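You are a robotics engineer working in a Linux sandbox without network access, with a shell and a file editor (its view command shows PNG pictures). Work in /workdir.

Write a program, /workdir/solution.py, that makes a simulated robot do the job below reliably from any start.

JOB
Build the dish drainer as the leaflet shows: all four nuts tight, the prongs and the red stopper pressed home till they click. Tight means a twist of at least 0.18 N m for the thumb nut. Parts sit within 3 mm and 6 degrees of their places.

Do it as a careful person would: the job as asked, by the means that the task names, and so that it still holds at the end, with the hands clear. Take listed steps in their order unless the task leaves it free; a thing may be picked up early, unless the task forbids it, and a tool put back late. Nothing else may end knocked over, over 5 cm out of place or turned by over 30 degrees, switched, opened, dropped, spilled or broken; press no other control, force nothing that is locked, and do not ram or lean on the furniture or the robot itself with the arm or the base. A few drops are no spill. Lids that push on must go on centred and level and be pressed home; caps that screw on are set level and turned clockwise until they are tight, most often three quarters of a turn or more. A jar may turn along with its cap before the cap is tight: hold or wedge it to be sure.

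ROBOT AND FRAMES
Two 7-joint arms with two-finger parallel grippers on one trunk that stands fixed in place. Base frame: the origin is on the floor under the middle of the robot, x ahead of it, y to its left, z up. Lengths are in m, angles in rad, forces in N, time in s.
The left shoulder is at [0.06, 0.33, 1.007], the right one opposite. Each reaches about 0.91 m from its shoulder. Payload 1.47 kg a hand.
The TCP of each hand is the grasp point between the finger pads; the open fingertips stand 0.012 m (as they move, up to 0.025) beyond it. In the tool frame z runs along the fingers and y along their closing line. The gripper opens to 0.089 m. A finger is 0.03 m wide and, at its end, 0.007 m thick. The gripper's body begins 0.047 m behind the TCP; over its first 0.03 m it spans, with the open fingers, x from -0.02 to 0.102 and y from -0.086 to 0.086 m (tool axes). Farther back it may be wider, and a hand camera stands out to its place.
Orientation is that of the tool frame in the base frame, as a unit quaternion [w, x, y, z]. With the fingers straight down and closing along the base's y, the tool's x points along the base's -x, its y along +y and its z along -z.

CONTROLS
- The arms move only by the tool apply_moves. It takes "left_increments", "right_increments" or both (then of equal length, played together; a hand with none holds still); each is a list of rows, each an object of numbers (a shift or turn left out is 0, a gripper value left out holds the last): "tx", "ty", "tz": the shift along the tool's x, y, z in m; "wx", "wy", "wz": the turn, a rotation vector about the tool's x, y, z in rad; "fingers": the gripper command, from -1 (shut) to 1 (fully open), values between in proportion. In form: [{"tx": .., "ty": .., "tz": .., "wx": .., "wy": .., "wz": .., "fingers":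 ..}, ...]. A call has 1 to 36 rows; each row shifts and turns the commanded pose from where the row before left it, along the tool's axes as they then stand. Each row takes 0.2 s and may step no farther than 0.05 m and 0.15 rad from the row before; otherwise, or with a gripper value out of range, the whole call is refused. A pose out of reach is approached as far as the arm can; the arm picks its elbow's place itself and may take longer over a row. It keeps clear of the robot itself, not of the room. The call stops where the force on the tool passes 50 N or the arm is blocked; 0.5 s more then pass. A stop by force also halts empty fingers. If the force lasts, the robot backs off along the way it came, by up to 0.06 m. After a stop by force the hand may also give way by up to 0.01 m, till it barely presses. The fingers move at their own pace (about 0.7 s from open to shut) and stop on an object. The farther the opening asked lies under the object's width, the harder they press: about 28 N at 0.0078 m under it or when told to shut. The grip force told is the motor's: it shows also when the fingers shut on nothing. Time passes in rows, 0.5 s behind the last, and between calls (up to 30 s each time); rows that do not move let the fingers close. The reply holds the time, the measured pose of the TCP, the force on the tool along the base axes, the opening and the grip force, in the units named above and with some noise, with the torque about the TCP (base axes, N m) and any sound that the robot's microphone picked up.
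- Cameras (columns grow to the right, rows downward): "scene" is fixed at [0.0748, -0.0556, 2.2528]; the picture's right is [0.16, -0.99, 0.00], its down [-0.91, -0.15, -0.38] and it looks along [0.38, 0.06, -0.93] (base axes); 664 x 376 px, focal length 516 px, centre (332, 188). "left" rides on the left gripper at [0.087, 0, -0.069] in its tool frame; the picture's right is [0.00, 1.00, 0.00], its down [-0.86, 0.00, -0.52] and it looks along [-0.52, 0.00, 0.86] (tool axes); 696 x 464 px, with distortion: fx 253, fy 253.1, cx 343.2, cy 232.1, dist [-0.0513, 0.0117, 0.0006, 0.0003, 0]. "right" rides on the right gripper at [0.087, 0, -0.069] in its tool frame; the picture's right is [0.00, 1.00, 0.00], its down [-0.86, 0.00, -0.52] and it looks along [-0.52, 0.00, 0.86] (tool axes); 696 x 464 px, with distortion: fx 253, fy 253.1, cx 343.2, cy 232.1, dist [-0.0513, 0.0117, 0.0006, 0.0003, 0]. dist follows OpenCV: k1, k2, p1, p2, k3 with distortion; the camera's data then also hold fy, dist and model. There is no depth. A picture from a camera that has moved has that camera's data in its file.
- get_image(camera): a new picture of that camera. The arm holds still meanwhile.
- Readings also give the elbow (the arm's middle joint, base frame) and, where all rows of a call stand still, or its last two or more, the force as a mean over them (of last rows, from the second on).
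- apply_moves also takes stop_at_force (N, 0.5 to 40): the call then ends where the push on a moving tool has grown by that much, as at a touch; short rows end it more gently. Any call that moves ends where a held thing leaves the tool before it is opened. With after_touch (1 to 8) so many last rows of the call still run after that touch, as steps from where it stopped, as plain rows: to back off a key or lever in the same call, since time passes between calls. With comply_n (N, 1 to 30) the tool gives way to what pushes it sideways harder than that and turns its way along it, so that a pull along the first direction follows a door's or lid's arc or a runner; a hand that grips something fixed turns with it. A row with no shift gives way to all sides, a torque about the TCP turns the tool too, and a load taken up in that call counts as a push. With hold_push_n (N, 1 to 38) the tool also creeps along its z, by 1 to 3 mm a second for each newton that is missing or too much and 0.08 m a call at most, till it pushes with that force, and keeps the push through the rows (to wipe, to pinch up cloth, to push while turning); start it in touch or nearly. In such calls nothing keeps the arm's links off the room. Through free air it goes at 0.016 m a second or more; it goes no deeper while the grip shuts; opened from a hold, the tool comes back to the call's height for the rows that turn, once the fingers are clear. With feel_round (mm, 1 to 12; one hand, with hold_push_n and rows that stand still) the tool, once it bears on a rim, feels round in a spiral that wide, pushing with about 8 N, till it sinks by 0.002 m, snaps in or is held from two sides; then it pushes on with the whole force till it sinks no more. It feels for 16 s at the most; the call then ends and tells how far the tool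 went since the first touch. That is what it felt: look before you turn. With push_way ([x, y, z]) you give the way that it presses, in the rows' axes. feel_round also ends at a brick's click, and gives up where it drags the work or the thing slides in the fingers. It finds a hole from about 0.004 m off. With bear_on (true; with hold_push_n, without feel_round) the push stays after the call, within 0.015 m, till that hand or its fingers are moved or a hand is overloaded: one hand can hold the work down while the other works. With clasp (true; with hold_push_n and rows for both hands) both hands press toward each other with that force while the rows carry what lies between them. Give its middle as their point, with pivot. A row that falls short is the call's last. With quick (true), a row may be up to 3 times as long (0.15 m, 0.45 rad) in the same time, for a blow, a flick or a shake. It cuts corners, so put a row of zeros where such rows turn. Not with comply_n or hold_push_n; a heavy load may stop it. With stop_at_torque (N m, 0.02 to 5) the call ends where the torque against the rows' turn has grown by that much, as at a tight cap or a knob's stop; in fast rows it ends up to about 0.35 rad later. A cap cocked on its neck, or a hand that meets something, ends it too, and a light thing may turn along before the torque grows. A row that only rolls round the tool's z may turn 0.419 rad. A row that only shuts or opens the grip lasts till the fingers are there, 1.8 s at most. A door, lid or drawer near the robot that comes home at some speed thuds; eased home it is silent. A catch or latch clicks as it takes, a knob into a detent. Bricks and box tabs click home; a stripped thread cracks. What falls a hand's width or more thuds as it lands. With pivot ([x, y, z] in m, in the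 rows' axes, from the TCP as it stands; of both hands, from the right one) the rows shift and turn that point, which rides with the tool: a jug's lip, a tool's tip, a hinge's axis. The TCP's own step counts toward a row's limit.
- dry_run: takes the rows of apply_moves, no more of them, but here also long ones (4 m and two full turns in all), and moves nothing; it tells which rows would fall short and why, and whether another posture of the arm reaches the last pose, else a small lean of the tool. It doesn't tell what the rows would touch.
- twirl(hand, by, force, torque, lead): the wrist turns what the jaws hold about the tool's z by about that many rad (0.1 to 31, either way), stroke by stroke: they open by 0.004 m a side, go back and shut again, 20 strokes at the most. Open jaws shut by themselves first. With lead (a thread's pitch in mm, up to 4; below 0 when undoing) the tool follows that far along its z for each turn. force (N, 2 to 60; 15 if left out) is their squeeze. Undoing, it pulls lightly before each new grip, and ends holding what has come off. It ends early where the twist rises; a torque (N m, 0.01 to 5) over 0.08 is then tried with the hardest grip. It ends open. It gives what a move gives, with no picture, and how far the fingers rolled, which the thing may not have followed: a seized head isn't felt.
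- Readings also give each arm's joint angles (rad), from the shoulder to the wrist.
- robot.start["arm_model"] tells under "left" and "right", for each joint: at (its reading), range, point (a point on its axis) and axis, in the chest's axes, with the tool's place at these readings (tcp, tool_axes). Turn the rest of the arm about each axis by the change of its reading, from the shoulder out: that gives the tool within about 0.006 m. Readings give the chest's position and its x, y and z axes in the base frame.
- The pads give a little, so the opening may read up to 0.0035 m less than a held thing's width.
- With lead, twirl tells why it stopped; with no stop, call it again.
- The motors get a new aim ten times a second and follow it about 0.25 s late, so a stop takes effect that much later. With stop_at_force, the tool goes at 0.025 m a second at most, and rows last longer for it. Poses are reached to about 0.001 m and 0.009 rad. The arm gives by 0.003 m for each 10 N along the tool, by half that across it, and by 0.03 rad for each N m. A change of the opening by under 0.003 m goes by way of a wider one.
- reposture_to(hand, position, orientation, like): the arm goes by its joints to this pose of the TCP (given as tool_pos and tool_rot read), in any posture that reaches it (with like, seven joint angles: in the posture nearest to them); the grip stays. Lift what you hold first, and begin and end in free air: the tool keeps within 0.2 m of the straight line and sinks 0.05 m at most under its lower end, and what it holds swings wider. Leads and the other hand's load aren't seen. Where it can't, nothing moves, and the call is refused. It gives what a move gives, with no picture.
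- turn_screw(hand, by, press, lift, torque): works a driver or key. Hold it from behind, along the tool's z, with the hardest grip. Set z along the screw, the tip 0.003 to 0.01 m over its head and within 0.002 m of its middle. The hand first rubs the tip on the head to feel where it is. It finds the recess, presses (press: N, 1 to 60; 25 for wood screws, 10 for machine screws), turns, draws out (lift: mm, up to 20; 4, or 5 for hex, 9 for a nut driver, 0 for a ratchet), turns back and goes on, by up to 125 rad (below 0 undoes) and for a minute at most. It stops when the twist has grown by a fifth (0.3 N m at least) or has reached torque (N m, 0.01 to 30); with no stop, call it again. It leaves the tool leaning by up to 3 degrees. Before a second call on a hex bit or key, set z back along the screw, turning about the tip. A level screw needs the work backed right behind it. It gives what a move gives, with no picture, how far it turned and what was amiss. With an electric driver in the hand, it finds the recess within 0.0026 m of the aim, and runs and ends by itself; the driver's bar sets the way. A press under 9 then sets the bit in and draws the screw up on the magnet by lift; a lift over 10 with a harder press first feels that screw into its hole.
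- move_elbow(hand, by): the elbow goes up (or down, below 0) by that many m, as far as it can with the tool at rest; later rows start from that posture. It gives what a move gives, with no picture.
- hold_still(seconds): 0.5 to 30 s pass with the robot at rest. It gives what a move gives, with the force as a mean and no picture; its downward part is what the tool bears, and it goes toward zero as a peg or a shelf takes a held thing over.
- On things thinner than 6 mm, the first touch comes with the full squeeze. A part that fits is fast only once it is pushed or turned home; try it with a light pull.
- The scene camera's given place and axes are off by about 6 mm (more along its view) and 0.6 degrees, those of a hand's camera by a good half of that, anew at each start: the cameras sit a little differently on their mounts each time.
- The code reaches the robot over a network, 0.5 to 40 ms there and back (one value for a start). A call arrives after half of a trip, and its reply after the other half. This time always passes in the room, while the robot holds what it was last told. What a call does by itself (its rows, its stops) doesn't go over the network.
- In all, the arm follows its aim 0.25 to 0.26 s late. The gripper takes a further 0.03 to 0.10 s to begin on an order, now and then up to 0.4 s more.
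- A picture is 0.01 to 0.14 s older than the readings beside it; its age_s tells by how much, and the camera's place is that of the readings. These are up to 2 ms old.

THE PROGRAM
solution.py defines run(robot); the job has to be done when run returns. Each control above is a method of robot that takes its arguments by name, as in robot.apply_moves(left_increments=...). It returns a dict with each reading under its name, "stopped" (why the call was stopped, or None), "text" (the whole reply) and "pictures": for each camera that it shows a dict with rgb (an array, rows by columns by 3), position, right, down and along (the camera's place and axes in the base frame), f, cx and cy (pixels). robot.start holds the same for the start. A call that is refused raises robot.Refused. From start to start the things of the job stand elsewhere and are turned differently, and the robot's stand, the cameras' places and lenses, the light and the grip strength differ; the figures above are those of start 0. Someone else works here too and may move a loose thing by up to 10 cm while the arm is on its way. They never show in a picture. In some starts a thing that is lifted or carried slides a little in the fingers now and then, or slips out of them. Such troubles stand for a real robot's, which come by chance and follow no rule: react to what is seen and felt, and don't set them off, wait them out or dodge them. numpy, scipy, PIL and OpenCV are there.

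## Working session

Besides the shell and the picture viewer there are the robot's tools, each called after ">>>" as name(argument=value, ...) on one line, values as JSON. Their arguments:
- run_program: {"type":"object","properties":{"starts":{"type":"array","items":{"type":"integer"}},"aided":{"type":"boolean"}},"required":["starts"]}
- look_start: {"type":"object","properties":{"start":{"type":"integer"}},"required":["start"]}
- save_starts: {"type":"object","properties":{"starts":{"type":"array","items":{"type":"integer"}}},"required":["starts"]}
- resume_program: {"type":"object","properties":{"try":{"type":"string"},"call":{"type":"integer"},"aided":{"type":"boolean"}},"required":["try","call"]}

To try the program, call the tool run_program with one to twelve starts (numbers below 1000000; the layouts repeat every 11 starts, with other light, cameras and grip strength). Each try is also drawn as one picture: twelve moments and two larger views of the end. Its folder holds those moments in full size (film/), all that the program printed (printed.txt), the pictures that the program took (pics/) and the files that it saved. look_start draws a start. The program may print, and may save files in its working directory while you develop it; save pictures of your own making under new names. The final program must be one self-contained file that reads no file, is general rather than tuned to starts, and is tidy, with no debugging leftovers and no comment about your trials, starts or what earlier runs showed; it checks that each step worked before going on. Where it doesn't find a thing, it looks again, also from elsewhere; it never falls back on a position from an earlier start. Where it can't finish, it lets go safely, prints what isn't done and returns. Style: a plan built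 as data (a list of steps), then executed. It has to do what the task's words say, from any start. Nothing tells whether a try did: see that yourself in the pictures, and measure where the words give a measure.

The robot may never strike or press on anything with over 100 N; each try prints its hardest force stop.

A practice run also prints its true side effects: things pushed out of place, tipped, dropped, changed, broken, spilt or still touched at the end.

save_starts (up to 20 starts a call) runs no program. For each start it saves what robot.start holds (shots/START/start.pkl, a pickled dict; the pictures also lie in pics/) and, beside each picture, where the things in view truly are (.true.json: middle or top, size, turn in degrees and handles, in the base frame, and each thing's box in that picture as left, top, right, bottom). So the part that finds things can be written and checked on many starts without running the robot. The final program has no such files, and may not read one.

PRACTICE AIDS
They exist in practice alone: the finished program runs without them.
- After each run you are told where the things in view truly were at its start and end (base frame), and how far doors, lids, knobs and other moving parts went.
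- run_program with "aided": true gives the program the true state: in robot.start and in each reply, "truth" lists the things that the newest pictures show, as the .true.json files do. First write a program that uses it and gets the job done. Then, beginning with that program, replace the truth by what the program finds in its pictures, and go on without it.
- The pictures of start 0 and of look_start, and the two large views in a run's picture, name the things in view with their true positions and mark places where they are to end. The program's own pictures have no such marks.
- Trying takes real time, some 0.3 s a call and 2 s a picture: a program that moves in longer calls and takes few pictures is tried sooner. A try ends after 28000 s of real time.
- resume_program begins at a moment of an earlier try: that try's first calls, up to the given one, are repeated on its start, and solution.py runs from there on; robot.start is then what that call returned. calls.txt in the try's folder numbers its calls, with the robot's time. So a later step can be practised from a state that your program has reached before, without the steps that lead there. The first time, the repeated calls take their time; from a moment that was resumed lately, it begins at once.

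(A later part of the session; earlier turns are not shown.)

```bash
cd /workdir && ls && wc -l src/*.py && cat build.sh && cp -r src bak/c6 && cat src/a_geom.py src/b_view.py src/c_parts.py
```

```text
__pycache__
bak
build.sh
dev
pics
runs
shots
solution.py
src
start0
tmp
  118 src/a_geom.py
  148 src/b_view.py
  309 src/c_parts.py
  148 src/d_vision.py
  169 src/e_world.py
  177 src/f_arm.py
  171 src/g_plan.py
  520 src/h_job.py
 1760 total
#!/bin/bash
# build.sh [dev files...] : concatenates the sources (and dev extras) into solution.py
cd /workdir; cat src/*.py "$@" > solution.py; python -m py_compile solution.py && wc -l solution.py
"""Builds the dish drainer in the leaflet's order: rails, nuts, hoops, stopper, cups, prongs."""
from collections import Counter, namedtuple
from contextlib import suppress
from functools import lru_cache
from itertools import product

import cv2
import numpy as np
from scipy.ndimage import map_coordinates
from scipy.spatial.transform import Rotation

# ---------------------------------------------------------------------------- geometry
# A pose is a 4 x 4 matrix. Lengths are in m and angles in rad.

MM = 0.001
UP = np.array([0.0, 0.0, 1.0])
TABLE = 0.74


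def pose(position=(0, 0, 0), rotvec=(0, 0, 0)):
    out = np.eye(4)
    out[:3, :3] = cv2.Rodrigues(np.array(rotvec, float))[0]
    out[:3, 3] = position
    return out


def shift(x=0.0, y=0.0, z=0.0):
    return pose((x, y, z))


def upright(position, yaw=0.0):
    return pose(position, (0, 0, yaw))


def spin(yaw):
    return pose(rotvec=(0, 0, yaw))


def inverse(frame):
    return np.linalg.inv(frame)


def apply(frame, points):
    return np.asarray(points, float) @ frame[:3, :3].T + frame[:3, 3]


def rotvec_of(frame):
    return Rotation.from_matrix(frame[:3, :3]).as_rotvec()


def yaw_of(frame):
    return np.arctan2(frame[1, 0], frame[0, 0])


def tilt_of(frame):
    return np.arccos(np.clip(frame[2, 2], -1, 1))


def wrap(angle):
    return (angle + np.pi) % (2 * np.pi) - np.pi


def norm(vectors):
    return np.linalg.norm(vectors, axis=-1)


def unit(vectors):
    return vectors / np.maximum(norm(vectors), 1e-12)[..., None]


def circle(count):
    angles = np.linspace(0, 2 * np.pi, count, endpoint=False)
    return np.c_[np.cos(angles), np.sin(angles), np.zeros(count)]


def box(xs, ys, zs):
    return np.array([(x, y, z) for x in xs for y in ys for z in zs], float)


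def nudged(frame, step):
    """The pose shifted by step[:3] and turned about its own origin by step[3:], along the base axes."""
    out = pose(rotvec=step[3:6]) @ frame
    out[:3, 3] = frame[:3, 3] + step[:3]
    return out


def difference(goal, start):
    """The step that nudged() needs to take start to goal."""
    return np.r_[goal[:3, 3] - start[:3, 3], rotvec_of(goal @ inverse(start))]


def tool_pose(position, yaw, lean=0.0):
    """Fingers down with the camera on the side yaw; lean swings the fingertips toward that side."""
    return upright(position, yaw) @ pose(rotvec=(0, -lean, 0)) @ pose(rotvec=(np.pi, 0, 0))


# ---------------------------------------------------------------------------- the gripper's shape

FULLY_OPEN = 88.7 * MM
FINGER_HALF_WIDTH = 15.5 * MM


def fingertip(opening):
    """How far the fingertips stand beyond the TCP: they swing on links 55 mm long."""
    return np.sqrt(0.055 ** 2 - (opening / 2 - 0.0089) ** 2) - 0.0297


def finger_blocks(opening):
    """The corners of the fingers and of their links, in tool axes."""
    inner, tip, wide = opening / 2, fingertip(opening), (-FINGER_HALF_WIDTH, FINGER_HALF_WIDTH)
    end = box(wide, (inner, inner + 0.007), [tip])
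    root = box(wide, (inner, inner + 0.014), [tip - 0.037])
    knuckle = box(wide, (inner, inner + 0.036), [tip - 0.056])
    hinge = box(wide, (0.008, 0.075), [-0.06])
    return [np.vstack(faces) * [1, side, 1] for faces in ((end, root), (root, knuckle), (knuckle, hinge))
            for side in (1, -1)]


# ---------------------------------------------------------------------------- pictures

CAMERA_IN_TOOL = np.array([[0, -0.8562, -0.5167, 0.0868],
                           [1, 0, 0, 0],
                           [0, -0.5167, 0.8562, -0.0693],
                           [0, 0, 0, 1]])
WOOD = np.array([150.0, 105.0, 65.0], np.float32)


class Camera:
    """What is learnt about a hand camera: its offset from its stated place, and its colour balance."""

    def __init__(self):
        self.mount = np.eye(4)
        self.balance = np.ones(3, np.float32)


class View:
    """A picture from a hand camera."""

    def __init__(self, picture, camera, opening):
        self.raw = np.asarray(picture["rgb"])
        self.height, self.width = self.raw.shape[:2]
        axes = np.c_[picture["right"], picture["down"], picture["along"]]
        self.stated = pose(picture["position"], Rotation.from_matrix(axes).as_rotvec())
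        self.lens = np.array([[picture["f"], 0, picture["cx"] - 0.5],
                              [0, picture.get("fy", picture["f"]), picture["cy"] - 0.5],
                              [0, 0, 1.0]])
        self.distortion = np.array(picture.get("dist", np.zeros(5)), float)
        self.camera, self.opening = camera, opening

    @property
    def rgb(self):
        return self.raw * self.camera.balance

    @property
    def frame(self):
        return self.stated @ self.camera.mount

    @property
    def eye(self):
        return self.frame[:3, 3]

    @property
    def tool(self):
        return self.stated @ inverse(CAMERA_IN_TOOL)

    def project(self, points):
        local = apply(inverse(self.frame), points)
        depth = np.maximum(local[..., 2], 1e-3)
        x, y = local[..., 0] / depth, local[..., 1] / depth
        r2 = np.minimum(x * x + y * y, 5.0)
        k1, k2, p1, p2, k3 = self.distortion
        gain = 1 + r2 * (k1 + r2 * (k2 + r2 * k3)) + np.clip(2 * (p1 * y + p2 * x), -0.01, 0.01)
        return np.stack([(x * gain + p2 * r2) * self.lens[0, 0] + self.lens[0, 2],
                         (y * gain + p1 * r2) * self.lens[1, 1] + self.lens[1, 2]], -1)

    def clear(self, things=(), margin=4):
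        """A mask of the pixels that neither the gripper nor any of these things cover."""
        mask = np.pad(np.ones((self.height - 4, self.width - 4), np.uint8), 2)
        mask[int(self.project(apply(self.tool, [0.033, 0, -0.047]))[1]):] = 0
        pieces = [apply(self.tool, block) for block in finger_blocks(self.opening)]
        for piece in pieces + [piece for thing in things for piece in thing.pieces]:
            if ((piece - self.eye) @ self.frame[:3, 2]).min() > 5 * MM:
                hull = cv2.convexHull(self.project(piece).round().astype(np.int32))
                cv2.fillConvexPoly(mask, hull, 0)
                cv2.polylines(mask, [hull], True, 0, 2 * margin)
        return mask


class Grid:
    """Square cells over the table; a map on it has x along its columns and y along its rows."""

    def __init__(self, low, high, cell):
        self.low, self.cell = np.array(low[:2], float), cell
        self.size = 4 * np.ceil((np.array(high[:2]) - self.low) / (4 * cell)).astype(int)
        self.shape = tuple(self.size[::-1])

    def cells(self, points):
        return np.rint((np.asarray(points)[..., :2] - self.low) / self.cell).astype(np.int32)

    def points(self, cells, z):
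        flat = self.low + self.cell * np.asarray(cells, float)
        return np.concatenate([flat, np.full(flat.shape[:-1] + (1,), z)], -1)

    def read(self, layer, points):
        cells = np.clip(self.cells(points), 0, self.size - 1)
        return layer[cells[..., 1], cells[..., 0]]

    def overhead(self, view, image, z):
        """The image laid flat on the plane at height z; it is zero where the view doesn't show that plane."""
        points = self.points(np.dstack(np.meshgrid(*(np.arange(1.5, count, 4) for count in self.size))), z)
        pixels = cv2.resize(view.project(points).astype(np.float32), None, fx=4, fy=4)
        return cv2.remap(image, np.clip(pixels, -9, 9999), None, cv2.INTER_LINEAR)


def sample(image, pixels, order=1):
    return map_coordinates(image, [pixels[..., 1], pixels[..., 0]], order=order)


def hull_outline(view, pieces, spacing=2.5):
    """Points on the outline of a union of convex point sets, and their outward directions in the picture."""
    hulls = []
    for piece in pieces:
        pixels = view.project(piece)
        order = cv2.convexHull(pixels.astype(np.float32), returnPoints=False)[:, 0]
        along = np.roll(pixels[order], -1, 0) - pixels[order]
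        hulls.append((piece[order], pixels[order], norm(along), unit(along)[:, ::-1] * [1, -1]))
    points, outward = [], []
    for index, (corners, _, lengths, normals) in enumerate(hulls):
        ends = np.cumsum(lengths)
        stations = np.linspace(0, ends[-1], int(np.clip(ends[-1] / spacing, 1, 200)), endpoint=False)
        side = np.searchsorted(ends, stations)
        rest = ((ends[side] - stations) / np.maximum(lengths[side], 1e-9))[:, None]
        spots = corners[side] * rest + np.roll(corners, -1, 0)[side] * (1 - rest)
        probes = view.project(spots) + 1.5 * normals[side]
        keep = np.ones(len(spots), bool)
        for other, (_, pixels, _, others) in enumerate(hulls):
            if other != index:
                keep &= (probes @ others.T - (pixels * others).sum(1)).max(1) > 0
        points.append(spots[keep])
        outward.append(normals[side][keep])
    return np.vstack(points), np.vstack(outward)


def edge_outline(view, points, tangents, normals):
    """The same for given edges, each with its direction and its outward side in space."""
    pixels = view.project(points)
    across = unit(view.project(points + 1e-4 * tangents) - pixels)[:, ::-1] * [1, -1]
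    side = np.sign(((view.project(points + 1e-4 * normals) - pixels) * across).sum(1))
    return points, across * side[:, None]


def find_edges(image, clear, pixels, outward, reach):
    """For each outline point: how far out (px) the image falls most steeply, how steeply, and whether it shows."""
    offsets = np.arange(-reach - 1.5, reach + 1.6, 0.5)
    probes = pixels[:, None] + offsets[:, None] * outward[:, None]
    profile, shown = sample(image, probes), sample(clear, probes, 0) > 0
    shown, offsets = shown[:, :-4] & shown[:, 4:], offsets[2:-2]
    fall = (profile[:, :-4] - profile[:, 4:]) * shown
    peak = (fall[:, 1:-1] >= fall[:, :-2]) & (fall[:, 1:-1] >= fall[:, 2:]) & shown[:, :-2] & shown[:, 2:]
    best = 1 + np.argmax(fall[:, 1:-1] * peak * (1 - 0.5 * (offsets[1:-1] / reach) ** 2), 1)
    rows = np.arange(len(best))
    before, here, after = fall[rows, best - 1], fall[rows, best], fall[rows, best + 1]
    found = offsets[best] + 0.25 * np.clip((after - before) / np.maximum(2 * here - before - after, 1e-6), -1, 1)
    return found, np.where(peak[rows, best - 1], here, 0), shown[:, len(offsets) // 2]


# ---------------------------------------------------------------------------- the parts
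# A part's frame has its origin in the middle of its foot and z up as it stands in the drainer.


def chroma(rgb):
    return np.log((rgb[..., ::2] + 6) / (rgb[..., 1:2] + 6))


def likeness(rgb, colour, tolerance):
    """Near 1 where a pixel has the hue and saturation of colour, whatever its brightness."""
    return np.exp(-((chroma(rgb) - chroma(np.float32(colour))) ** 2).sum(-1) / (2 * tolerance ** 2))


def darkness(rgb, size):
    """Near 1 on dark patches that are less than size pixels wide."""
    level = np.log(rgb[..., 0] + 10)
    return np.minimum(cv2.morphologyEx(level, cv2.MORPH_BLACKHAT, np.ones((size, size), np.uint8)), 1)


def paleness(rgb):
    """1 on grey or white, 0 on wood."""
    return np.clip((0.6 - np.log((rgb[..., 0] + 6) / (rgb[..., 2] + 6))) / 0.25, 0, 1)


def ring_edge(centre, radius, side=1):
    """Points, directions and normals along a level circle; the normals point in if side is -1."""
    spokes = circle(max(10, int(2 * np.pi * radius / (2.5 * MM))))
    return np.array([np.add(centre, radius * spokes), np.cross(UP, spokes), side * spokes])


def straight_edge(start, end, normal):
    points = np.linspace(start, end, int(norm(np.subtract(end, start)) / (4 * MM)))
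    return np.array(np.broadcast_arrays(points, unit(points[1] - points[0]), np.array(normal, float)))


def placed_edges(view, frame, edges):
    return edge_outline(view, apply(frame, edges[0]), *(edges[1:] @ frame[:3, :3].T))


class Kind:
    """A kind of thing.

    pieces are convex point sets that make up its body, and period is the turn after which it looks the same. About its
    x axis it stands at one of the angles stands, and lies near one of falls after a fall. Along its outline the picture
    drops in channel; evidence() is high at its inside probes and low at its outside ones. It meets its seat at the
    height entry, is in place once it is less than slack over it, and then sits near one of the poses slants. play is
    how exactly a grip fixes its pose; a small part shows too little of itself to be measured anew after it has slid."""

    period, cell, count, least_score, least_match, sure_match = 2 * np.pi, 2 * MM, 1, 0.25, 0.55, 0.65
    stands, perch, spread = (0.0,), 0.0, np.array([4 * MM, 4 * MM, 0, 0, 0, 0.05])
    leans, banks, offsets = (0.0, 0.15, -0.15, 0.3, -0.3, 0.45, -0.45, 0.6), (0.0,), (0.0,)
    gap, slack, slants, press, clicks, small = 10 * MM, 3 * MM, [pose()], 12, False, False
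    play = np.array([1.5 * MM, 0.7 * MM, 1 * MM, 0.005, 0.01, 0.003])

    def grips(self, fallen):
        """The ways to hold it: how awkward each is, and the tool's pose in the part's frame."""
        for lean, bank, offset in product(self.leans, self.banks, self.offsets):
            level = max(self.grip_height, min(2.5 * MM + FINGER_HALF_WIDTH * abs(np.sin(lean)), 11 * MM))
            uncovered = max(level - offset * np.tan(lean) - self.grip_height, 0) if self.small else 0
            if not self.small or self.grip_height + uncovered < 12 * MM:
                tips = pose((offset, 0, level), (bank, 0, 0)) @ tool_pose((0, 0, 0), 0, lean)
                yield (2.5 * abs(lean) + 0.4 * bool(offset) + 30 * abs(offset) + 100 * uncovered,
                       tips @ shift(z=self.grip_depth - fingertip(self.width)))

    def outlines(self, view, frame):
        return [(self.channel, *hull_outline(view, [apply(frame, piece) for piece in self.pieces]))]


class Base(Kind):
    name, cell, channel, least_match = "base", 4 * MM, (0, 0.3, 0.7), 0.5
    half = np.array([170, 120]) * MM
    floor, rim_top, post_top, stud_top, ring_top, drain_top, peg_top = np.array([8, 20, 20, 49, 17, 16, 21]) * MM
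    studs = np.array([(-146, 82), (74, 82), (-146, -28), (74, -28)]) * MM
    rails = studs.reshape(2, 2, 2).mean(1)
    rings = np.array([(127, 72), (127, -10)]) * MM
    pegs = np.array([(40, -86), (-40, -86), (-120, -86)]) * MM
    drain = np.array([127, -86]) * MM

    def __init__(self):
        self.pieces = [box(*np.outer(self.half, (-1, 1)), (0, self.floor))]
        edges, inside, outside = [], [], []
        for out in circle(4):
            along = np.cross(UP, out)
            middle = out * np.r_[self.half, 0] + self.rim_top * UP
            ends = middle + np.outer((-1, 1), along * np.r_[self.half, 0])
            short = ends + np.outer((20 * MM, -20 * MM), along)
            edges += [straight_edge(*short, out), straight_edge(*(short - 3 * MM * out), -out)]
            inside.append(np.linspace(*short, 7) - 10 * MM * out)
            outside.append(np.linspace(*short, 7) + 10 * MM * out)
            wall = np.vstack([ends, ends - 3 * MM * out])
            self.pieces.append(np.vstack([wall, wall * [1, 1, 0]]))
        rounds = [(ring, self.ring_top, 31.6, 28.1) for ring in self.rings] + [(self.drain, self.drain_top, 11.7, 8.1)]
        for centre, top, outer, inner in rounds:
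            edges += [ring_edge((*centre, top), outer * MM), ring_edge((*centre, top), inner * MM, -1)]
        rounds += [(stud, top, radius, 0) for stud in self.studs for top, radius in ((self.post_top, 11), (self.stud_top, 3))]
        rounds += [(peg, self.peg_top, 3.5, 0) for peg in self.pegs]
        for centre, top, outer, _ in rounds:
            self.pieces.append(np.vstack([circle(16) * outer * MM + (*centre, z) for z in (0, top)]))
        self.edges, self.inside, self.outside = np.hstack(edges), np.vstack(inside), np.vstack(outside)

    def evidence(self, rgb):
        return paleness(rgb)

    def outlines(self, view, frame):
        return [(self.channel, *placed_edges(view, frame, self.edges))]


class Leaflet(Kind):
    """Its origin is the middle of its lower edge, and it leans back toward +x."""

    name, cell, channel, least_score = "leaflet", 4 * MM, (0, 0, 1), 0.5
    half_width, length, slope = 0.21, 0.297, np.array([0.5, 0, 0.866])

    def __init__(self):
        rungs = [box([0], (-self.half_width, self.half_width), [0]) + rise * self.slope
                 for rise in np.linspace(0, self.length, 25)]
        self.pieces = [np.vstack(pair) for pair in zip(rungs, rungs[1:])]
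        self.edges = np.hstack([straight_edge(*rungs[0], -self.slope),
                                straight_edge(rungs[0][0], rungs[12][0], (0, -1, 0)),
                                straight_edge(rungs[0][1], rungs[12][1], (0, 1, 0))])
        points, _, normals = self.edges[:, ::8]
        self.inside, self.outside = points - 14 * MM * normals, points + 14 * MM * normals

    def evidence(self, rgb):
        return paleness(rgb)

    def outlines(self, view, frame):
        return [(self.channel, *placed_edges(view, frame, self.edges))]


class Rail(Kind):
    name, count, period, channel, least_score = "rail", 2, np.pi, (-1, 0, 0), 0.15
    length, width, height, entry, grip_height, grip_depth = np.array([250, 22, 16, 29, 3, 0]) * MM
    offsets, falls = np.array([0, 30, -30, 60, -60]) * MM, (0.0,)
    holes, hole_radius = np.array([-75, -45, -15, 15, 45, 75]) * MM, 2.9 * MM

    def __init__(self):
        self.pieces = [box((-self.length / 2, self.length / 2), (-self.width / 2, self.width / 2), (0, self.height))]
        self.inside = box(np.r_[-110 * MM, self.holes, 110 * MM], [0], [self.height])
        self.outside = (self.inside[1:] + self.inside[:-1]) / 2
        self.edges = np.hstack([ring_edge(centre, self.hole_radius) for centre in self.inside])

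    def evidence(self, rgb):
        return darkness(rgb, 17)

    def outlines(self, view, frame):
        return [(self.channel, *placed_edges(view, frame, self.edges)),
                ((0.7, 0, -1), *hull_outline(view, [apply(frame, self.pieces[0])]))]


class Sockets(Kind):
    """The holes for the hoops in both rails, in the base's frame."""

    name, channel, spread = "sockets", Rail.channel, np.array([1 * MM, 1 * MM, 0, 0, 0, 0.005])

    def __init__(self):
        centres = box(Base.rails[0, 0] + Rail.holes, Base.rails[:, 1], [Base.post_top + Rail.height])
        self.edges = np.hstack([ring_edge(centre, Rail.hole_radius) for centre in centres])

    def outlines(self, view, frame):
        return [(self.channel, *placed_edges(view, frame, self.edges))]


class Hoop(Kind):
    name, count, period, channel = "hoop", 6, np.pi, (-1, 0, 0)
    half_span, top, bend, width, height = np.array([55, 85.3, 25.5, 4.6, 87.6]) * MM
    entry, slack, gap, grip_height, grip_depth = np.array([13, 4, 7, 85.3, 12]) * MM
    leans, banks, press = (0.0, 0.15, -0.15, 0.3, 0.45, 0.6), (0.3, -0.3), 0
    play = np.array([1.5 * MM, 0.7 * MM, 1 * MM, 0.02, 0.01, 0.003])
    stands, perch, falls = (-0.06, 0.06), 3 * MM, (0.0, 0.5, 1.0, 1.4, np.pi / 2)
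    spread = np.array([4 * MM, 4 * MM, 0, 0.04, 0, 0.05])
    slants = [pose((0, 7 * MM * tilt, 0), (tilt, 0, 0)) for tilt in np.linspace(-0.14, 0.14, 7)]

    def __init__(self):
        knee = np.array([self.half_span, 0, self.top - self.bend])
        arc = knee + self.bend * (circle(32)[:8, [0, 2, 1]] - [1, 0, 0])
        side = np.vstack([np.linspace([self.half_span, 0, 0], knee, 12, endpoint=False), arc,
                          np.linspace([self.half_span - self.bend, 0, self.top], [2.5 * MM, 0, self.top], 6)])
        self.wire = np.vstack([side, side[::-1] * [-1, 1, 1]])
        ball = np.vstack([np.eye(3), -np.eye(3)]) * self.width / 2
        joints = self.wire[[0, 12, 15, 17, 20, 31, 34, 36, 39, 51]]
        self.pieces = [np.vstack([start + ball, end + ball]) for start, end in zip(joints, joints[1:])]
        self.inside = self.wire[[5, 11, 16, 20, 23, 28, 31, 35, 40, 46]]
        self.outside = np.vstack([self.inside[3:7] + (0, side * 10 * MM, 0) for side in (-1, 1)])

    def evidence(self, rgb):
        return darkness(rgb, 17)

    def outlines(self, view, frame):
        wire = apply(frame, self.wire[1:-1])
        along = unit(np.gradient(wire, axis=0))
        aside = unit(np.cross(along, wire - view.eye))
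        return [(self.channel, *edge_outline(view, wire + side * self.width / 2, along, side)) for side in (aside, -aside)]


class Turned(Kind):
    """A round part, whose profiles give (height, radius) pairs in mm for each of its pieces."""

    period, offsets, falls = 0.0, np.array([0, 8, -8]) * MM, (0.0, 1.0, np.pi / 2)

    def __init__(self):
        self.pieces = [np.vstack([circle(32) * radius + z * UP for z, radius in profile]) * MM
                       for profile in self.profiles]
        spokes = np.vstack([circle(4) * 0.3 * self.width, [0, 0, 0]])
        self.inside = np.vstack([spokes + share * self.height * UP for share in (0.25, 0.9)])
        self.outside = circle(12) * (np.vstack(self.pieces)[:, 0].max() + 9 * MM)

    def grips(self, fallen):
        if not fallen:
            return super().grips(fallen)
        waist = max(self.grip_height - self.grip_depth, 10 * MM) * UP
        return [(0.0, tool_pose(waist, 0, lean) @ shift(z=4 * MM * (abs(np.cos(lean)) < 0.4) - fingertip(self.width)))
                for lean in np.arange(-3, 3.1, 0.125)]

    def evidence(self, rgb):
        return likeness(rgb, self.colour, 0.1 + 0.25 * norm(chroma(np.float32(self.colour))))


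class Nut(Turned):
    name, count, colour, channel, least_match, sure_match = "nut", 4, (38, 36, 35), (-1, 0, 0), 0.5, 0.75
    profiles = [[(0, 9), (4.3, 9)], [(4.3, 12.7), (16, 12.7)]]
    width, height, entry, slack, grip_height, grip_depth = np.array([26, 16, 13, 9.5, 3, 0]) * MM
    small, press, falls = True, 0, (0.0, np.pi / 2, np.pi)
    slants = [shift(z=rise * MM) for rise in (0, 3, 6)]

    def evidence(self, rgb):
        return darkness(rgb, 91) * likeness(rgb, self.colour, 0.3)


class Stopper(Turned):
    name, colour, channel, least_match, sure_match = "stopper", (149, 43, 30), (0.5, -1, 0), 0.45, 0.92
    profiles = [[(0, 7.5), (6, 7.5)], [(6, 12), (11, 12), (16, 11)]]
    width, height, entry, grip_height, grip_depth = np.array([24, 16, 6, 7, 0]) * MM
    small, clicks, falls = True, True, (0.0, 0.95, np.pi / 2, np.pi)


class GreenCup(Turned):
    name, colour, channel = "green cup", (53, 73, 54), (-1, 1, 0)
    profiles = [[(0, 27), (88, 27)]]
    width, height, entry, slack, grip_height, grip_depth = np.array([54, 88, 9, 4, 68, 14]) * MM


class PinkCup(GreenCup):
    name, colour, channel = "pink cup", (110, 52, 53), (0.5, -1, 0.5)


class Prong(Turned):
    name, count, colour, channel, clicks = "prong", 3, (39, 62, 50), (-1, 0.5, 0.3), True
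    profiles = [[(0, 14), (4, 14)], [(4, 7.5), (81, 6.6), (85, 4.8), (87, 1)]]
    width, height, entry, grip_height, grip_depth = np.array([15, 87, 13, 66, 14]) * MM


BASE, LEAFLET, SOCKETS = Base(), Leaflet(), Sockets()
PARTS = RAIL, HOOP, GREEN_CUP, PINK_CUP, PRONG, STOPPER, NUT = \
    Rail(), Hoop(), GreenCup(), PinkCup(), Prong(), Stopper(), Nut()
RAIL_TOP = BASE.post_top + RAIL.height

# Each part's pose in the base's frame, in the leaflet's order.
SEATS = {kind: [upright((*place, height), np.pi / 2 * (kind is HOOP)) for place in places] for kind, places, height in [
    (RAIL, BASE.rails, BASE.post_top),
    (NUT, BASE.studs, RAIL_TOP),
    (HOOP, [BASE.rails.mean(0) + (hole, 0) for hole in RAIL.holes], RAIL_TOP - HOOP.entry),
    (STOPPER, [BASE.drain], BASE.drain_top - STOPPER.entry),
    (GREEN_CUP, BASE.rings[:1], BASE.floor),
    (PINK_CUP, BASE.rings[1:], BASE.floor),
    (PRONG, BASE.pegs, BASE.floor)]}


class Thing:
    """A thing as last seen. match is the share of its outline that showed.

    Once it is built in, seat is its place, slant its pose there, and fixed the time when it was tightened or wedged."""

    def __init__(self, kind, frame, score=0.0):
        self.kind, self.frame, self.score = kind, frame, score
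        self.match, self.examined = 0.0, False
        self.seat, self.slant, self.fixed = None, pose(), None

    @property
    def position(self):
        return self.frame[:3, 3]

    @property
    def middle(self):
        return apply(self.frame, self.kind.inside.mean(0))

    @property
    def fallen(self):
        return tilt_of(self.frame) > 0.35

    @property
    def pieces(self):
        return [apply(self.frame, piece) for piece in self.kind.pieces]

    @property
    def footprint(self):
        return cv2.convexHull(np.vstack(self.pieces)[:, :2].astype(np.float32))[:, 0]

    def adopt(self, sighting):
        """Takes the pose of a new sighting, without swapping ends."""
        swapped = self.kind.period == np.pi and self.frame[:3, 0] @ sighting.frame[:3, 0] < 0
        self.frame, self.match = sighting.frame @ spin(np.pi * swapped), sighting.match

    def overlaps(self, other):
        shared = cv2.intersectConvexConvex(self.footprint / MM, other.footprint / MM)[0]
        smaller = min(cv2.contourArea(thing.footprint / MM) for thing in (self, other))
        return shared > 0.3 * smaller or norm(self.position - other.position) < 15 * MM
```

```bash
cd /workdir && cat src/d_vision.py src/e_world.py
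```

```text
# ---------------------------------------------------------------------------- finding things

WORK_AREA = ((0.12, -0.8), (1.1, 0.8))
WIDE_REACHES = (8, 8, 6, 4, 3, 2, 2)
MOUNT_SPREAD = np.array([3 * MM, 3 * MM, 5 * MM, 0.005, 0.005, 0.005])


def balance_colours(camera, views):
    """Scales the colours so that the table top looks the same in any light."""
    samples = np.vstack([Grid(view.eye - 0.3, view.eye + 0.3, 6 * MM)
                        .overhead(view, view.raw * view.clear()[..., None], TABLE).reshape(-1, 3) for view in views])
    samples = samples[samples.min(1) > 15].astype(np.float32)
    warmth = np.log(samples[:, 0] / samples[:, 2])
    typical = np.percentile(warmth, 85)
    for _ in range(5):
        wooden = np.abs(warmth - typical) < 0.15
        typical = np.median(warmth[wooden])
    camera.balance = WOOD / np.median(samples[wooden], 0)


def slopes(view, points, outward, about):
    """How far out (px) each outline point goes for a unit shift or turn along the axes of the frame about."""
    axes, arms = about[:3, :3].T, points - about[:3, 3]
    motions = np.concatenate([np.broadcast_to(axes[:, None], (3,) + arms.shape), np.cross(axes[:, None], arms)])
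    return ((view.project(points + 1e-5 * motions) - view.project(points)) * outward).sum(2).T / 1e-5


def fit(thing, views, spread=None, about=None, reaches=(6, 5, 4, 3, 2, 2), hidden_by=(), cameras=()):
    """Moves a thing until its outline lies on edges, and notes in thing.match how much of it does.

    spread is how far it may be expected to shift and turn along the axes of the frame about. The mounts of the
    given cameras are corrected along with it."""
    spread = thing.kind.spread if spread is None else spread
    about = upright(thing.position, yaw_of(thing.frame)) if about is None else about
    relative, masks, images = inverse(about) @ thing.frame, [view.clear(hidden_by) for view in views], {}
    scale = np.concatenate([spread] + [MOUNT_SPREAD] * len(cameras))
    state = np.concatenate([np.zeros(6)] + [difference(camera.mount, np.eye(4)) / MOUNT_SPREAD for camera in cameras])
    for reach in reaches:
        stiffness, pull, matched, counted = np.eye(len(state)), -state, 0, 0
        for view, mask in zip(views, masks):
            for channel, points, outward in thing.kind.outlines(view, thing.frame):
                if (view, channel) not in images:
                    images[view, channel] = view.rgb @ np.float32(channel)
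                found, fall, shown = find_edges(images[view, channel], mask, view.project(points), outward, reach)
                rows = np.zeros((len(points), len(state)))
                rows[:, :6] = slopes(view, points, outward, about)
                if view.camera in cameras:
                    first = 6 + 6 * cameras.index(view.camera)
                    rows[:, first:first + 6] = -slopes(view, points, outward, view.frame)
                rows *= scale
                weights = shown * np.clip(fall / 20, 0, 1) ** 2 / (1 + (4 * found / reach) ** 2)
                stiffness, pull = stiffness + rows.T * weights @ rows, pull + rows.T @ (weights * found)
                if channel == thing.kind.channel:
                    matched += np.sum(shown * (fall > 6) * np.clip(1.5 - np.abs(found), 0, 1))
                    counted += shown.sum()
        state = state + np.linalg.solve(stiffness, pull)
        steps = [pose(step[:3], step[3:]) for step in (state * scale).reshape(-1, 6)]
        thing.frame = about @ steps[0] @ relative
        for camera, step in zip(cameras, steps[1:]):
            camera.mount = step
    thing.match = matched / max(counted, 15)
    return thing


def evidence_maps(kind, views, grid, heights, hidden_by=()):
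    """For each height, a map of how much its points look like the kind, going by all the views together."""
    images = []
    for view in views:
        shown = view.clear(hidden_by).astype(np.float32)
        images.append(np.dstack([kind.evidence(view.rgb) * shown, shown]).astype(np.float32))
    for z in heights:
        total, seen = cv2.split(sum(grid.overhead(view, image, z) for view, image in zip(views, images)))
        yield cv2.GaussianBlur(total / np.maximum(seen, 1.5), (0, 0), 0.7)


def sweep(kind, views, area, floor, count, tilt=0.0):
    """The likeliest things of a kind that stand within the area."""
    stance = pose(rotvec=(tilt, 0, 0))
    probes = apply(stance, np.vstack([kind.inside, kind.outside]))
    signs = np.r_[np.full(len(kind.inside), 1 / len(kind.inside)), np.full(len(kind.outside), -1 / len(kind.outside))]
    margin = int(norm(probes[:, :2]).max() / kind.cell) + 2
    grid = Grid(np.subtract(area[0], margin * kind.cell), np.add(area[1], margin * kind.cell), kind.cell)
    heights, levels = np.unique(np.rint(probes[:, 2] / kind.cell), return_inverse=True)
    layers = list(evidence_maps(kind, views, grid, floor + heights * kind.cell))
    yaws = np.linspace(0, kind.period, 1 + int(kind.period * margin / 2), endpoint=False)
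    rows, columns = np.subtract(grid.shape, 2 * margin)
    peaks = []
    for yaw in yaws:
        score = np.zeros((rows, columns), np.float32)
        offsets = margin + np.rint(apply(spin(yaw), probes)[:, :2] / kind.cell).astype(int)
        for (u, v), level, sign in zip(offsets, levels, signs):
            score = cv2.scaleAdd(layers[level][v:v + rows, u:u + columns], sign, score)
        tops = np.argwhere((score > kind.least_score) & (score >= cv2.dilate(score, np.ones((7, 7), np.uint8))))
        peaks += [(score[v, u], u + margin, v + margin, yaw) for v, u in tops]
    chosen = []
    for score, u, v, yaw in sorted(peaks, reverse=True)[:1500]:
        thing = Thing(kind, upright(grid.points((u, v), floor), yaw) @ stance, score)
        if all(norm(thing.position - other.position) > 6 * kind.cell or 0.4 < abs(yaw - turn) < kind.period - 0.4
               for other, turn in chosen) and sum(thing.overlaps(other) for other, _ in chosen) < 2:
            chosen.append((thing, yaw))
        if len(chosen) == count:
            break
    return [thing for thing, _ in chosen]


def hunt(kind, views, area, hidden_by):
    """The same for things that may lie any way: random poses, the best of which are varied again and again."""
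    random, grid, middle = np.random.default_rng(0), Grid(*area, 3 * MM), kind.inside.mean(0)
    volume = np.array(list(evidence_maps(kind, views, grid, TABLE + grid.cell * np.arange(40), hidden_by))).T

    def rate(centres, turns):
        inside, outside = (map_coordinates(volume, (centres[:, None] + (probes - middle) @ turns.inv().as_matrix()).T
                                           / grid.cell, order=1) for probes in (kind.inside, kind.outside))
        return inside.mean(0) - 0.5 * inside.std(0) - outside.mean(0)

    trials, odds = 150000, volume.ravel().astype(float) ** 6 + 1e-12
    cells = np.transpose(np.unravel_index(random.choice(volume.size, trials, p=odds / odds.sum()), volume.shape))
    angles = np.c_[random.choice(kind.falls, trials), np.zeros(trials), random.uniform(0, 2 * np.pi, trials)]
    turns = Rotation.from_euler("xyz", random.normal(angles, 0.15))
    centres = grid.cell * cells - turns.apply(random.choice(kind.inside, trials) - middle)
    scores = rate(centres, turns)
    for size in np.geomspace(20000, 1000, 24).astype(int):
        best = np.argsort(-scores)[:size]
        centres, turns, scores = centres[best], turns[best], scores[best]
        steps = random.normal(0, 1.2 * MM, (2, size, 3))
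        steps[1] /= norm(kind.inside - middle).max()
        steps *= (rate(centres + steps[0], Rotation.from_rotvec(steps[1]) * turns) > scores)[:, None]
        centres, turns = centres + steps[0], Rotation.from_rotvec(steps[1]) * turns
        scores = rate(centres, turns)
    chosen = []
    for index in np.argsort(-scores):
        frame = pose(centres[index] + (*grid.low, TABLE), turns[index].as_rotvec()) @ shift(*-middle)
        thing = Thing(kind, frame, scores[index])
        if thing.score > kind.least_score and all(norm(thing.middle - other.middle) > 15 * MM or not kind.small
                                                  and frame[:3, 2] @ other.frame[:3, 2] < 0.9 for other in chosen):
            chosen.append(thing)
    if not kind.small:
        return chosen[:30]
    return [Thing(kind, upright(thing.middle, yaw) @ pose(rotvec=(tilt, 0, 0)) @ shift(*-middle), thing.score)
            for thing in chosen[:4] for tilt in kind.falls for yaw in np.arange(8 if tilt % np.pi else 1) * np.pi / 4]


def nearest_views(thing, views, count=5):
    probes = apply(thing.frame, thing.kind.inside)
    showing = [view for view in views if sample(view.clear(), view.project(probes), 0).mean() > 0.4]
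    return sorted(showing, key=lambda view: norm(view.eye - thing.position))[:count]


# ---------------------------------------------------------------------------- what stands on the table

TRAY_FLOOR, TRAY_RIM, HOLDER_TOP = TABLE + np.array([4, 12.5, 26]) * MM
FALLEN_SPREAD = np.array([4 * MM, 4 * MM, 4 * MM, 0.15, 0.15, 0.15])
MARGINS = np.array([0, 2, 4, 8, 14]) * MM


def disc(radius):
    return cv2.getStructuringElement(cv2.MORPH_ELLIPSE, (2 * int(round(radius)) + 1,) * 2)


def patches(mask, width):
    """The outlines of the patches in a mask that are at least so many cells wide."""
    mask = cv2.morphologyEx(mask.astype(np.uint8), cv2.MORPH_OPEN, np.ones((width, width), np.uint8))
    return [outline[:, 0] for outline in cv2.findContours(mask, cv2.RETR_EXTERNAL, cv2.CHAIN_APPROX_NONE)[0]]


def around(point, distance):
    return point[:2] - distance, point[:2] + distance


def distinct(candidates, others=()):
    """The clearest of the candidates that overlap neither each other nor the others."""
    found = []
    for thing in sorted(candidates, key=lambda candidate: -candidate.match * candidate.score ** 0.3):
        if thing.match > thing.kind.least_match and not any(thing.overlaps(other) for other in [*others, *found]):
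            found.append(thing)
    return found


class World:
    """The things that have been seen, and maps of the table: floor bears things, ground adds rims and walls."""

    def __init__(self):
        self.grid = Grid((0.0, -0.9), (1.2, 0.9), 2 * MM)
        self.base, self.leaflet, self.parts = None, None, []
        self.table = np.ones(self.grid.shape, np.uint8)
        self.floor = np.full(self.grid.shape, (TABLE + TRAY_FLOOR) / 2, np.float32)
        self.ground = self.floor.copy()

    @property
    def things(self):
        return [thing for thing in (self.base, self.leaflet) if thing] + self.parts

    def loose(self, kind):
        return [thing for thing in self.parts if thing.kind is kind and thing.seat is None]

    def seated(self, seat):
        return next((thing for thing in self.parts if thing.seat is seat), None)

    def move_base(self, frame):
        self.base.frame = frame
        for thing in self.parts:
            if thing.seat is not None:
                thing.frame = frame @ thing.seat

    def floor_at(self, point):
        if np.all(np.abs(apply(inverse(self.base.frame), point)[:2]) < BASE.half):
            return TABLE + BASE.floor
        return float(self.grid.read(self.floor, point))

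    def behind_leaflet(self, point):
        x, y, _ = apply(inverse(self.leaflet.frame), point)
        return x > 0 and abs(y) < LEAFLET.half_width

    def paint(self, layer, points, value):
        cells = ((points[:, :2] - self.grid.low) / self.grid.cell * 16).round().astype(np.int32)
        cv2.fillConvexPoly(layer, cv2.convexHull(cells), float(value), shift=4)

    def note_bump(self, points):
        """Raises the ground under points that have met something unseen."""
        layer = np.zeros_like(self.ground)
        self.paint(layer, points, points[:, 2].min())
        self.ground = np.maximum(self.ground, layer)

    def map_table(self, views):
        """Tells the table from the trays on it and the space around it, by where wood shows."""
        layers = []
        for view in views:
            rgb, clear = view.rgb, view.clear(self.things, 3)
            wood = (likeness(rgb, WOOD, 0.16) > 0.5) & (rgb[..., 0] > 50)
            layers.append(self.grid.overhead(view, np.dstack([wood * clear, clear]).astype(np.float32), TRAY_RIM))
        wooden, seen = cv2.split(sum(layers))
        bare = patches(wooden > np.maximum(0.7 * seen, 1.5), 9)
        middle = self.grid.cells(self.base.position)
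        corners = np.vstack([patch for patch in bare if norm(patch - middle).min() * self.grid.cell < 0.58])
        self.table[:] = 0
        cv2.fillConvexPoly(self.table, cv2.boxPoints(cv2.minAreaRect(corners)).round().astype(np.int32), 1)
        distances = [cv2.distanceTransform(1 - known.astype(np.uint8), cv2.DIST_L2, 3)
                     for known in (wooden > 0.9, (wooden <= 0.9) & (seen > 1.5))]
        covered, trays = (distances[1] < distances[0]) * self.table, np.zeros_like(self.table)
        for thing in (self.base, self.leaflet):
            self.paint(covered, 1.05 * thing.footprint - 0.05 * thing.footprint.mean(0), 0)
        for patch in patches(covered, 45):
            if not self.behind_leaflet(self.grid.points(patch.mean(0), TABLE)):
                cv2.fillConvexPoly(trays, cv2.convexHull(patch), 1)
        self.floor[:] = np.where(cv2.erode(trays, disc(4)), TRAY_FLOOR, TABLE)
        self.ground[:] = np.where(trays > cv2.erode(trays, disc(2)), TRAY_RIM, self.floor)
        for hoop in self.loose(HOOP):
            for foot in HOOP.wire[[0, -1]]:
                self.paint(self.ground, apply(hoop.frame, foot + box((-11, 11), (-22, 22), [0]) * MM), HOLDER_TOP)
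        rows = np.flatnonzero(self.table.any(1))
        self.ground[:rows[0] + 20] = self.ground[rows[-1] + 20:] = TABLE + 1

    def heights(self, without=()):
        """A map of how high everything but these things reaches."""
        layer = np.zeros_like(self.ground)
        pieces = [piece for thing in self.things if thing not in without for piece in thing.pieces]
        for piece in sorted(pieces, key=lambda points: points[:, 2].max()):
            self.paint(layer, piece, piece[:, 2].max())
        return np.maximum(layer, self.ground)

    def obstacles(self, without=()):
        """That map, widened by each of the MARGINS in turn."""
        layer = self.heights(without)
        return np.dstack([cv2.dilate(layer, disc(margin / self.grid.cell)) for margin in MARGINS])

    def room(self, obstacles, points):
        """How many of the MARGINS these points keep; 0 means that they touch something."""
        return int(np.all(points[:, 2:] > self.grid.read(obstacles, points), 0).sum())

    def plausible(self, thing):
        return (self.grid.read(self.table, thing.footprint).any() and not self.behind_leaflet(thing.position)
                and (thing.kind is not NUT or norm(apply(inverse(self.base.frame), thing.middle)[:2] - BASE.drain) > 15 * MM))

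    def spot(self, kind, views, area, wanted):
        """The loose things of a kind that the views show within the area, the clearest first."""
        others = [thing for thing in self.parts if thing.seat is not None or (thing.kind is not kind and thing.match)]
        standing = [thing for tilt in kind.stands
                    for thing in sweep(kind, views, area, TRAY_FLOOR + kind.perch, kind.count + 5, tilt)]
        for thing in filter(self.plausible, standing):
            thing.frame[2, 3] = self.floor_at(thing.position) + kind.perch
            fit(thing, nearest_views(thing, views), reaches=WIDE_REACHES)
        found = distinct(standing, others)
        sure = [thing for thing in found if thing.match > kind.sure_match]
        if len(sure) < wanted:
            fallen = hunt(kind, views, area, others + sure)
            for thing in filter(self.plausible, fallen):
                fit(thing, nearest_views(thing, views), FALLEN_SPREAD, upright(thing.middle), WIDE_REACHES)
                thing.match -= 0.05 if np.vstack(thing.pieces)[:, 2].min() > TABLE - 3 * MM else 1
            found = sure + distinct([thing for thing in found + fallen
                                     if all(norm(thing.middle - other.middle) > 12 * MM for other in others + sure)])
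        return found[:kind.count]

    def update(self, views, area, kinds=PARTS):
        """Brings the loose parts within the area up to date. One that doesn't show keeps its place, with no match."""
        for kind in kinds:
            known = self.loose(kind)
            missing = kind.count - sum(thing.kind is kind for thing in self.parts)
            if not missing and all(thing.match for thing in known):
                continue
            lost = [thing for thing in known
                    if not thing.match or np.all((area[0] < thing.position[:2]) & (thing.position[:2] < area[1]))]
            for thing in lost:
                thing.match = 0.0
            strangers = []
            for new in self.spot(kind, views, area, missing + len(lost)):
                old = next((thing for thing in known if norm(thing.middle - new.middle) < 12 * MM), None)
                if old:
                    old.adopt(new)
                else:
                    strangers.append(new)
            for new in strangers:
                lost = [thing for thing in lost if not thing.match]
                if missing:
                    self.parts.append(new)
                    missing -= 1
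                elif lost:
                    min(lost, key=lambda thing: norm(thing.position - new.position)).adopt(new)
```

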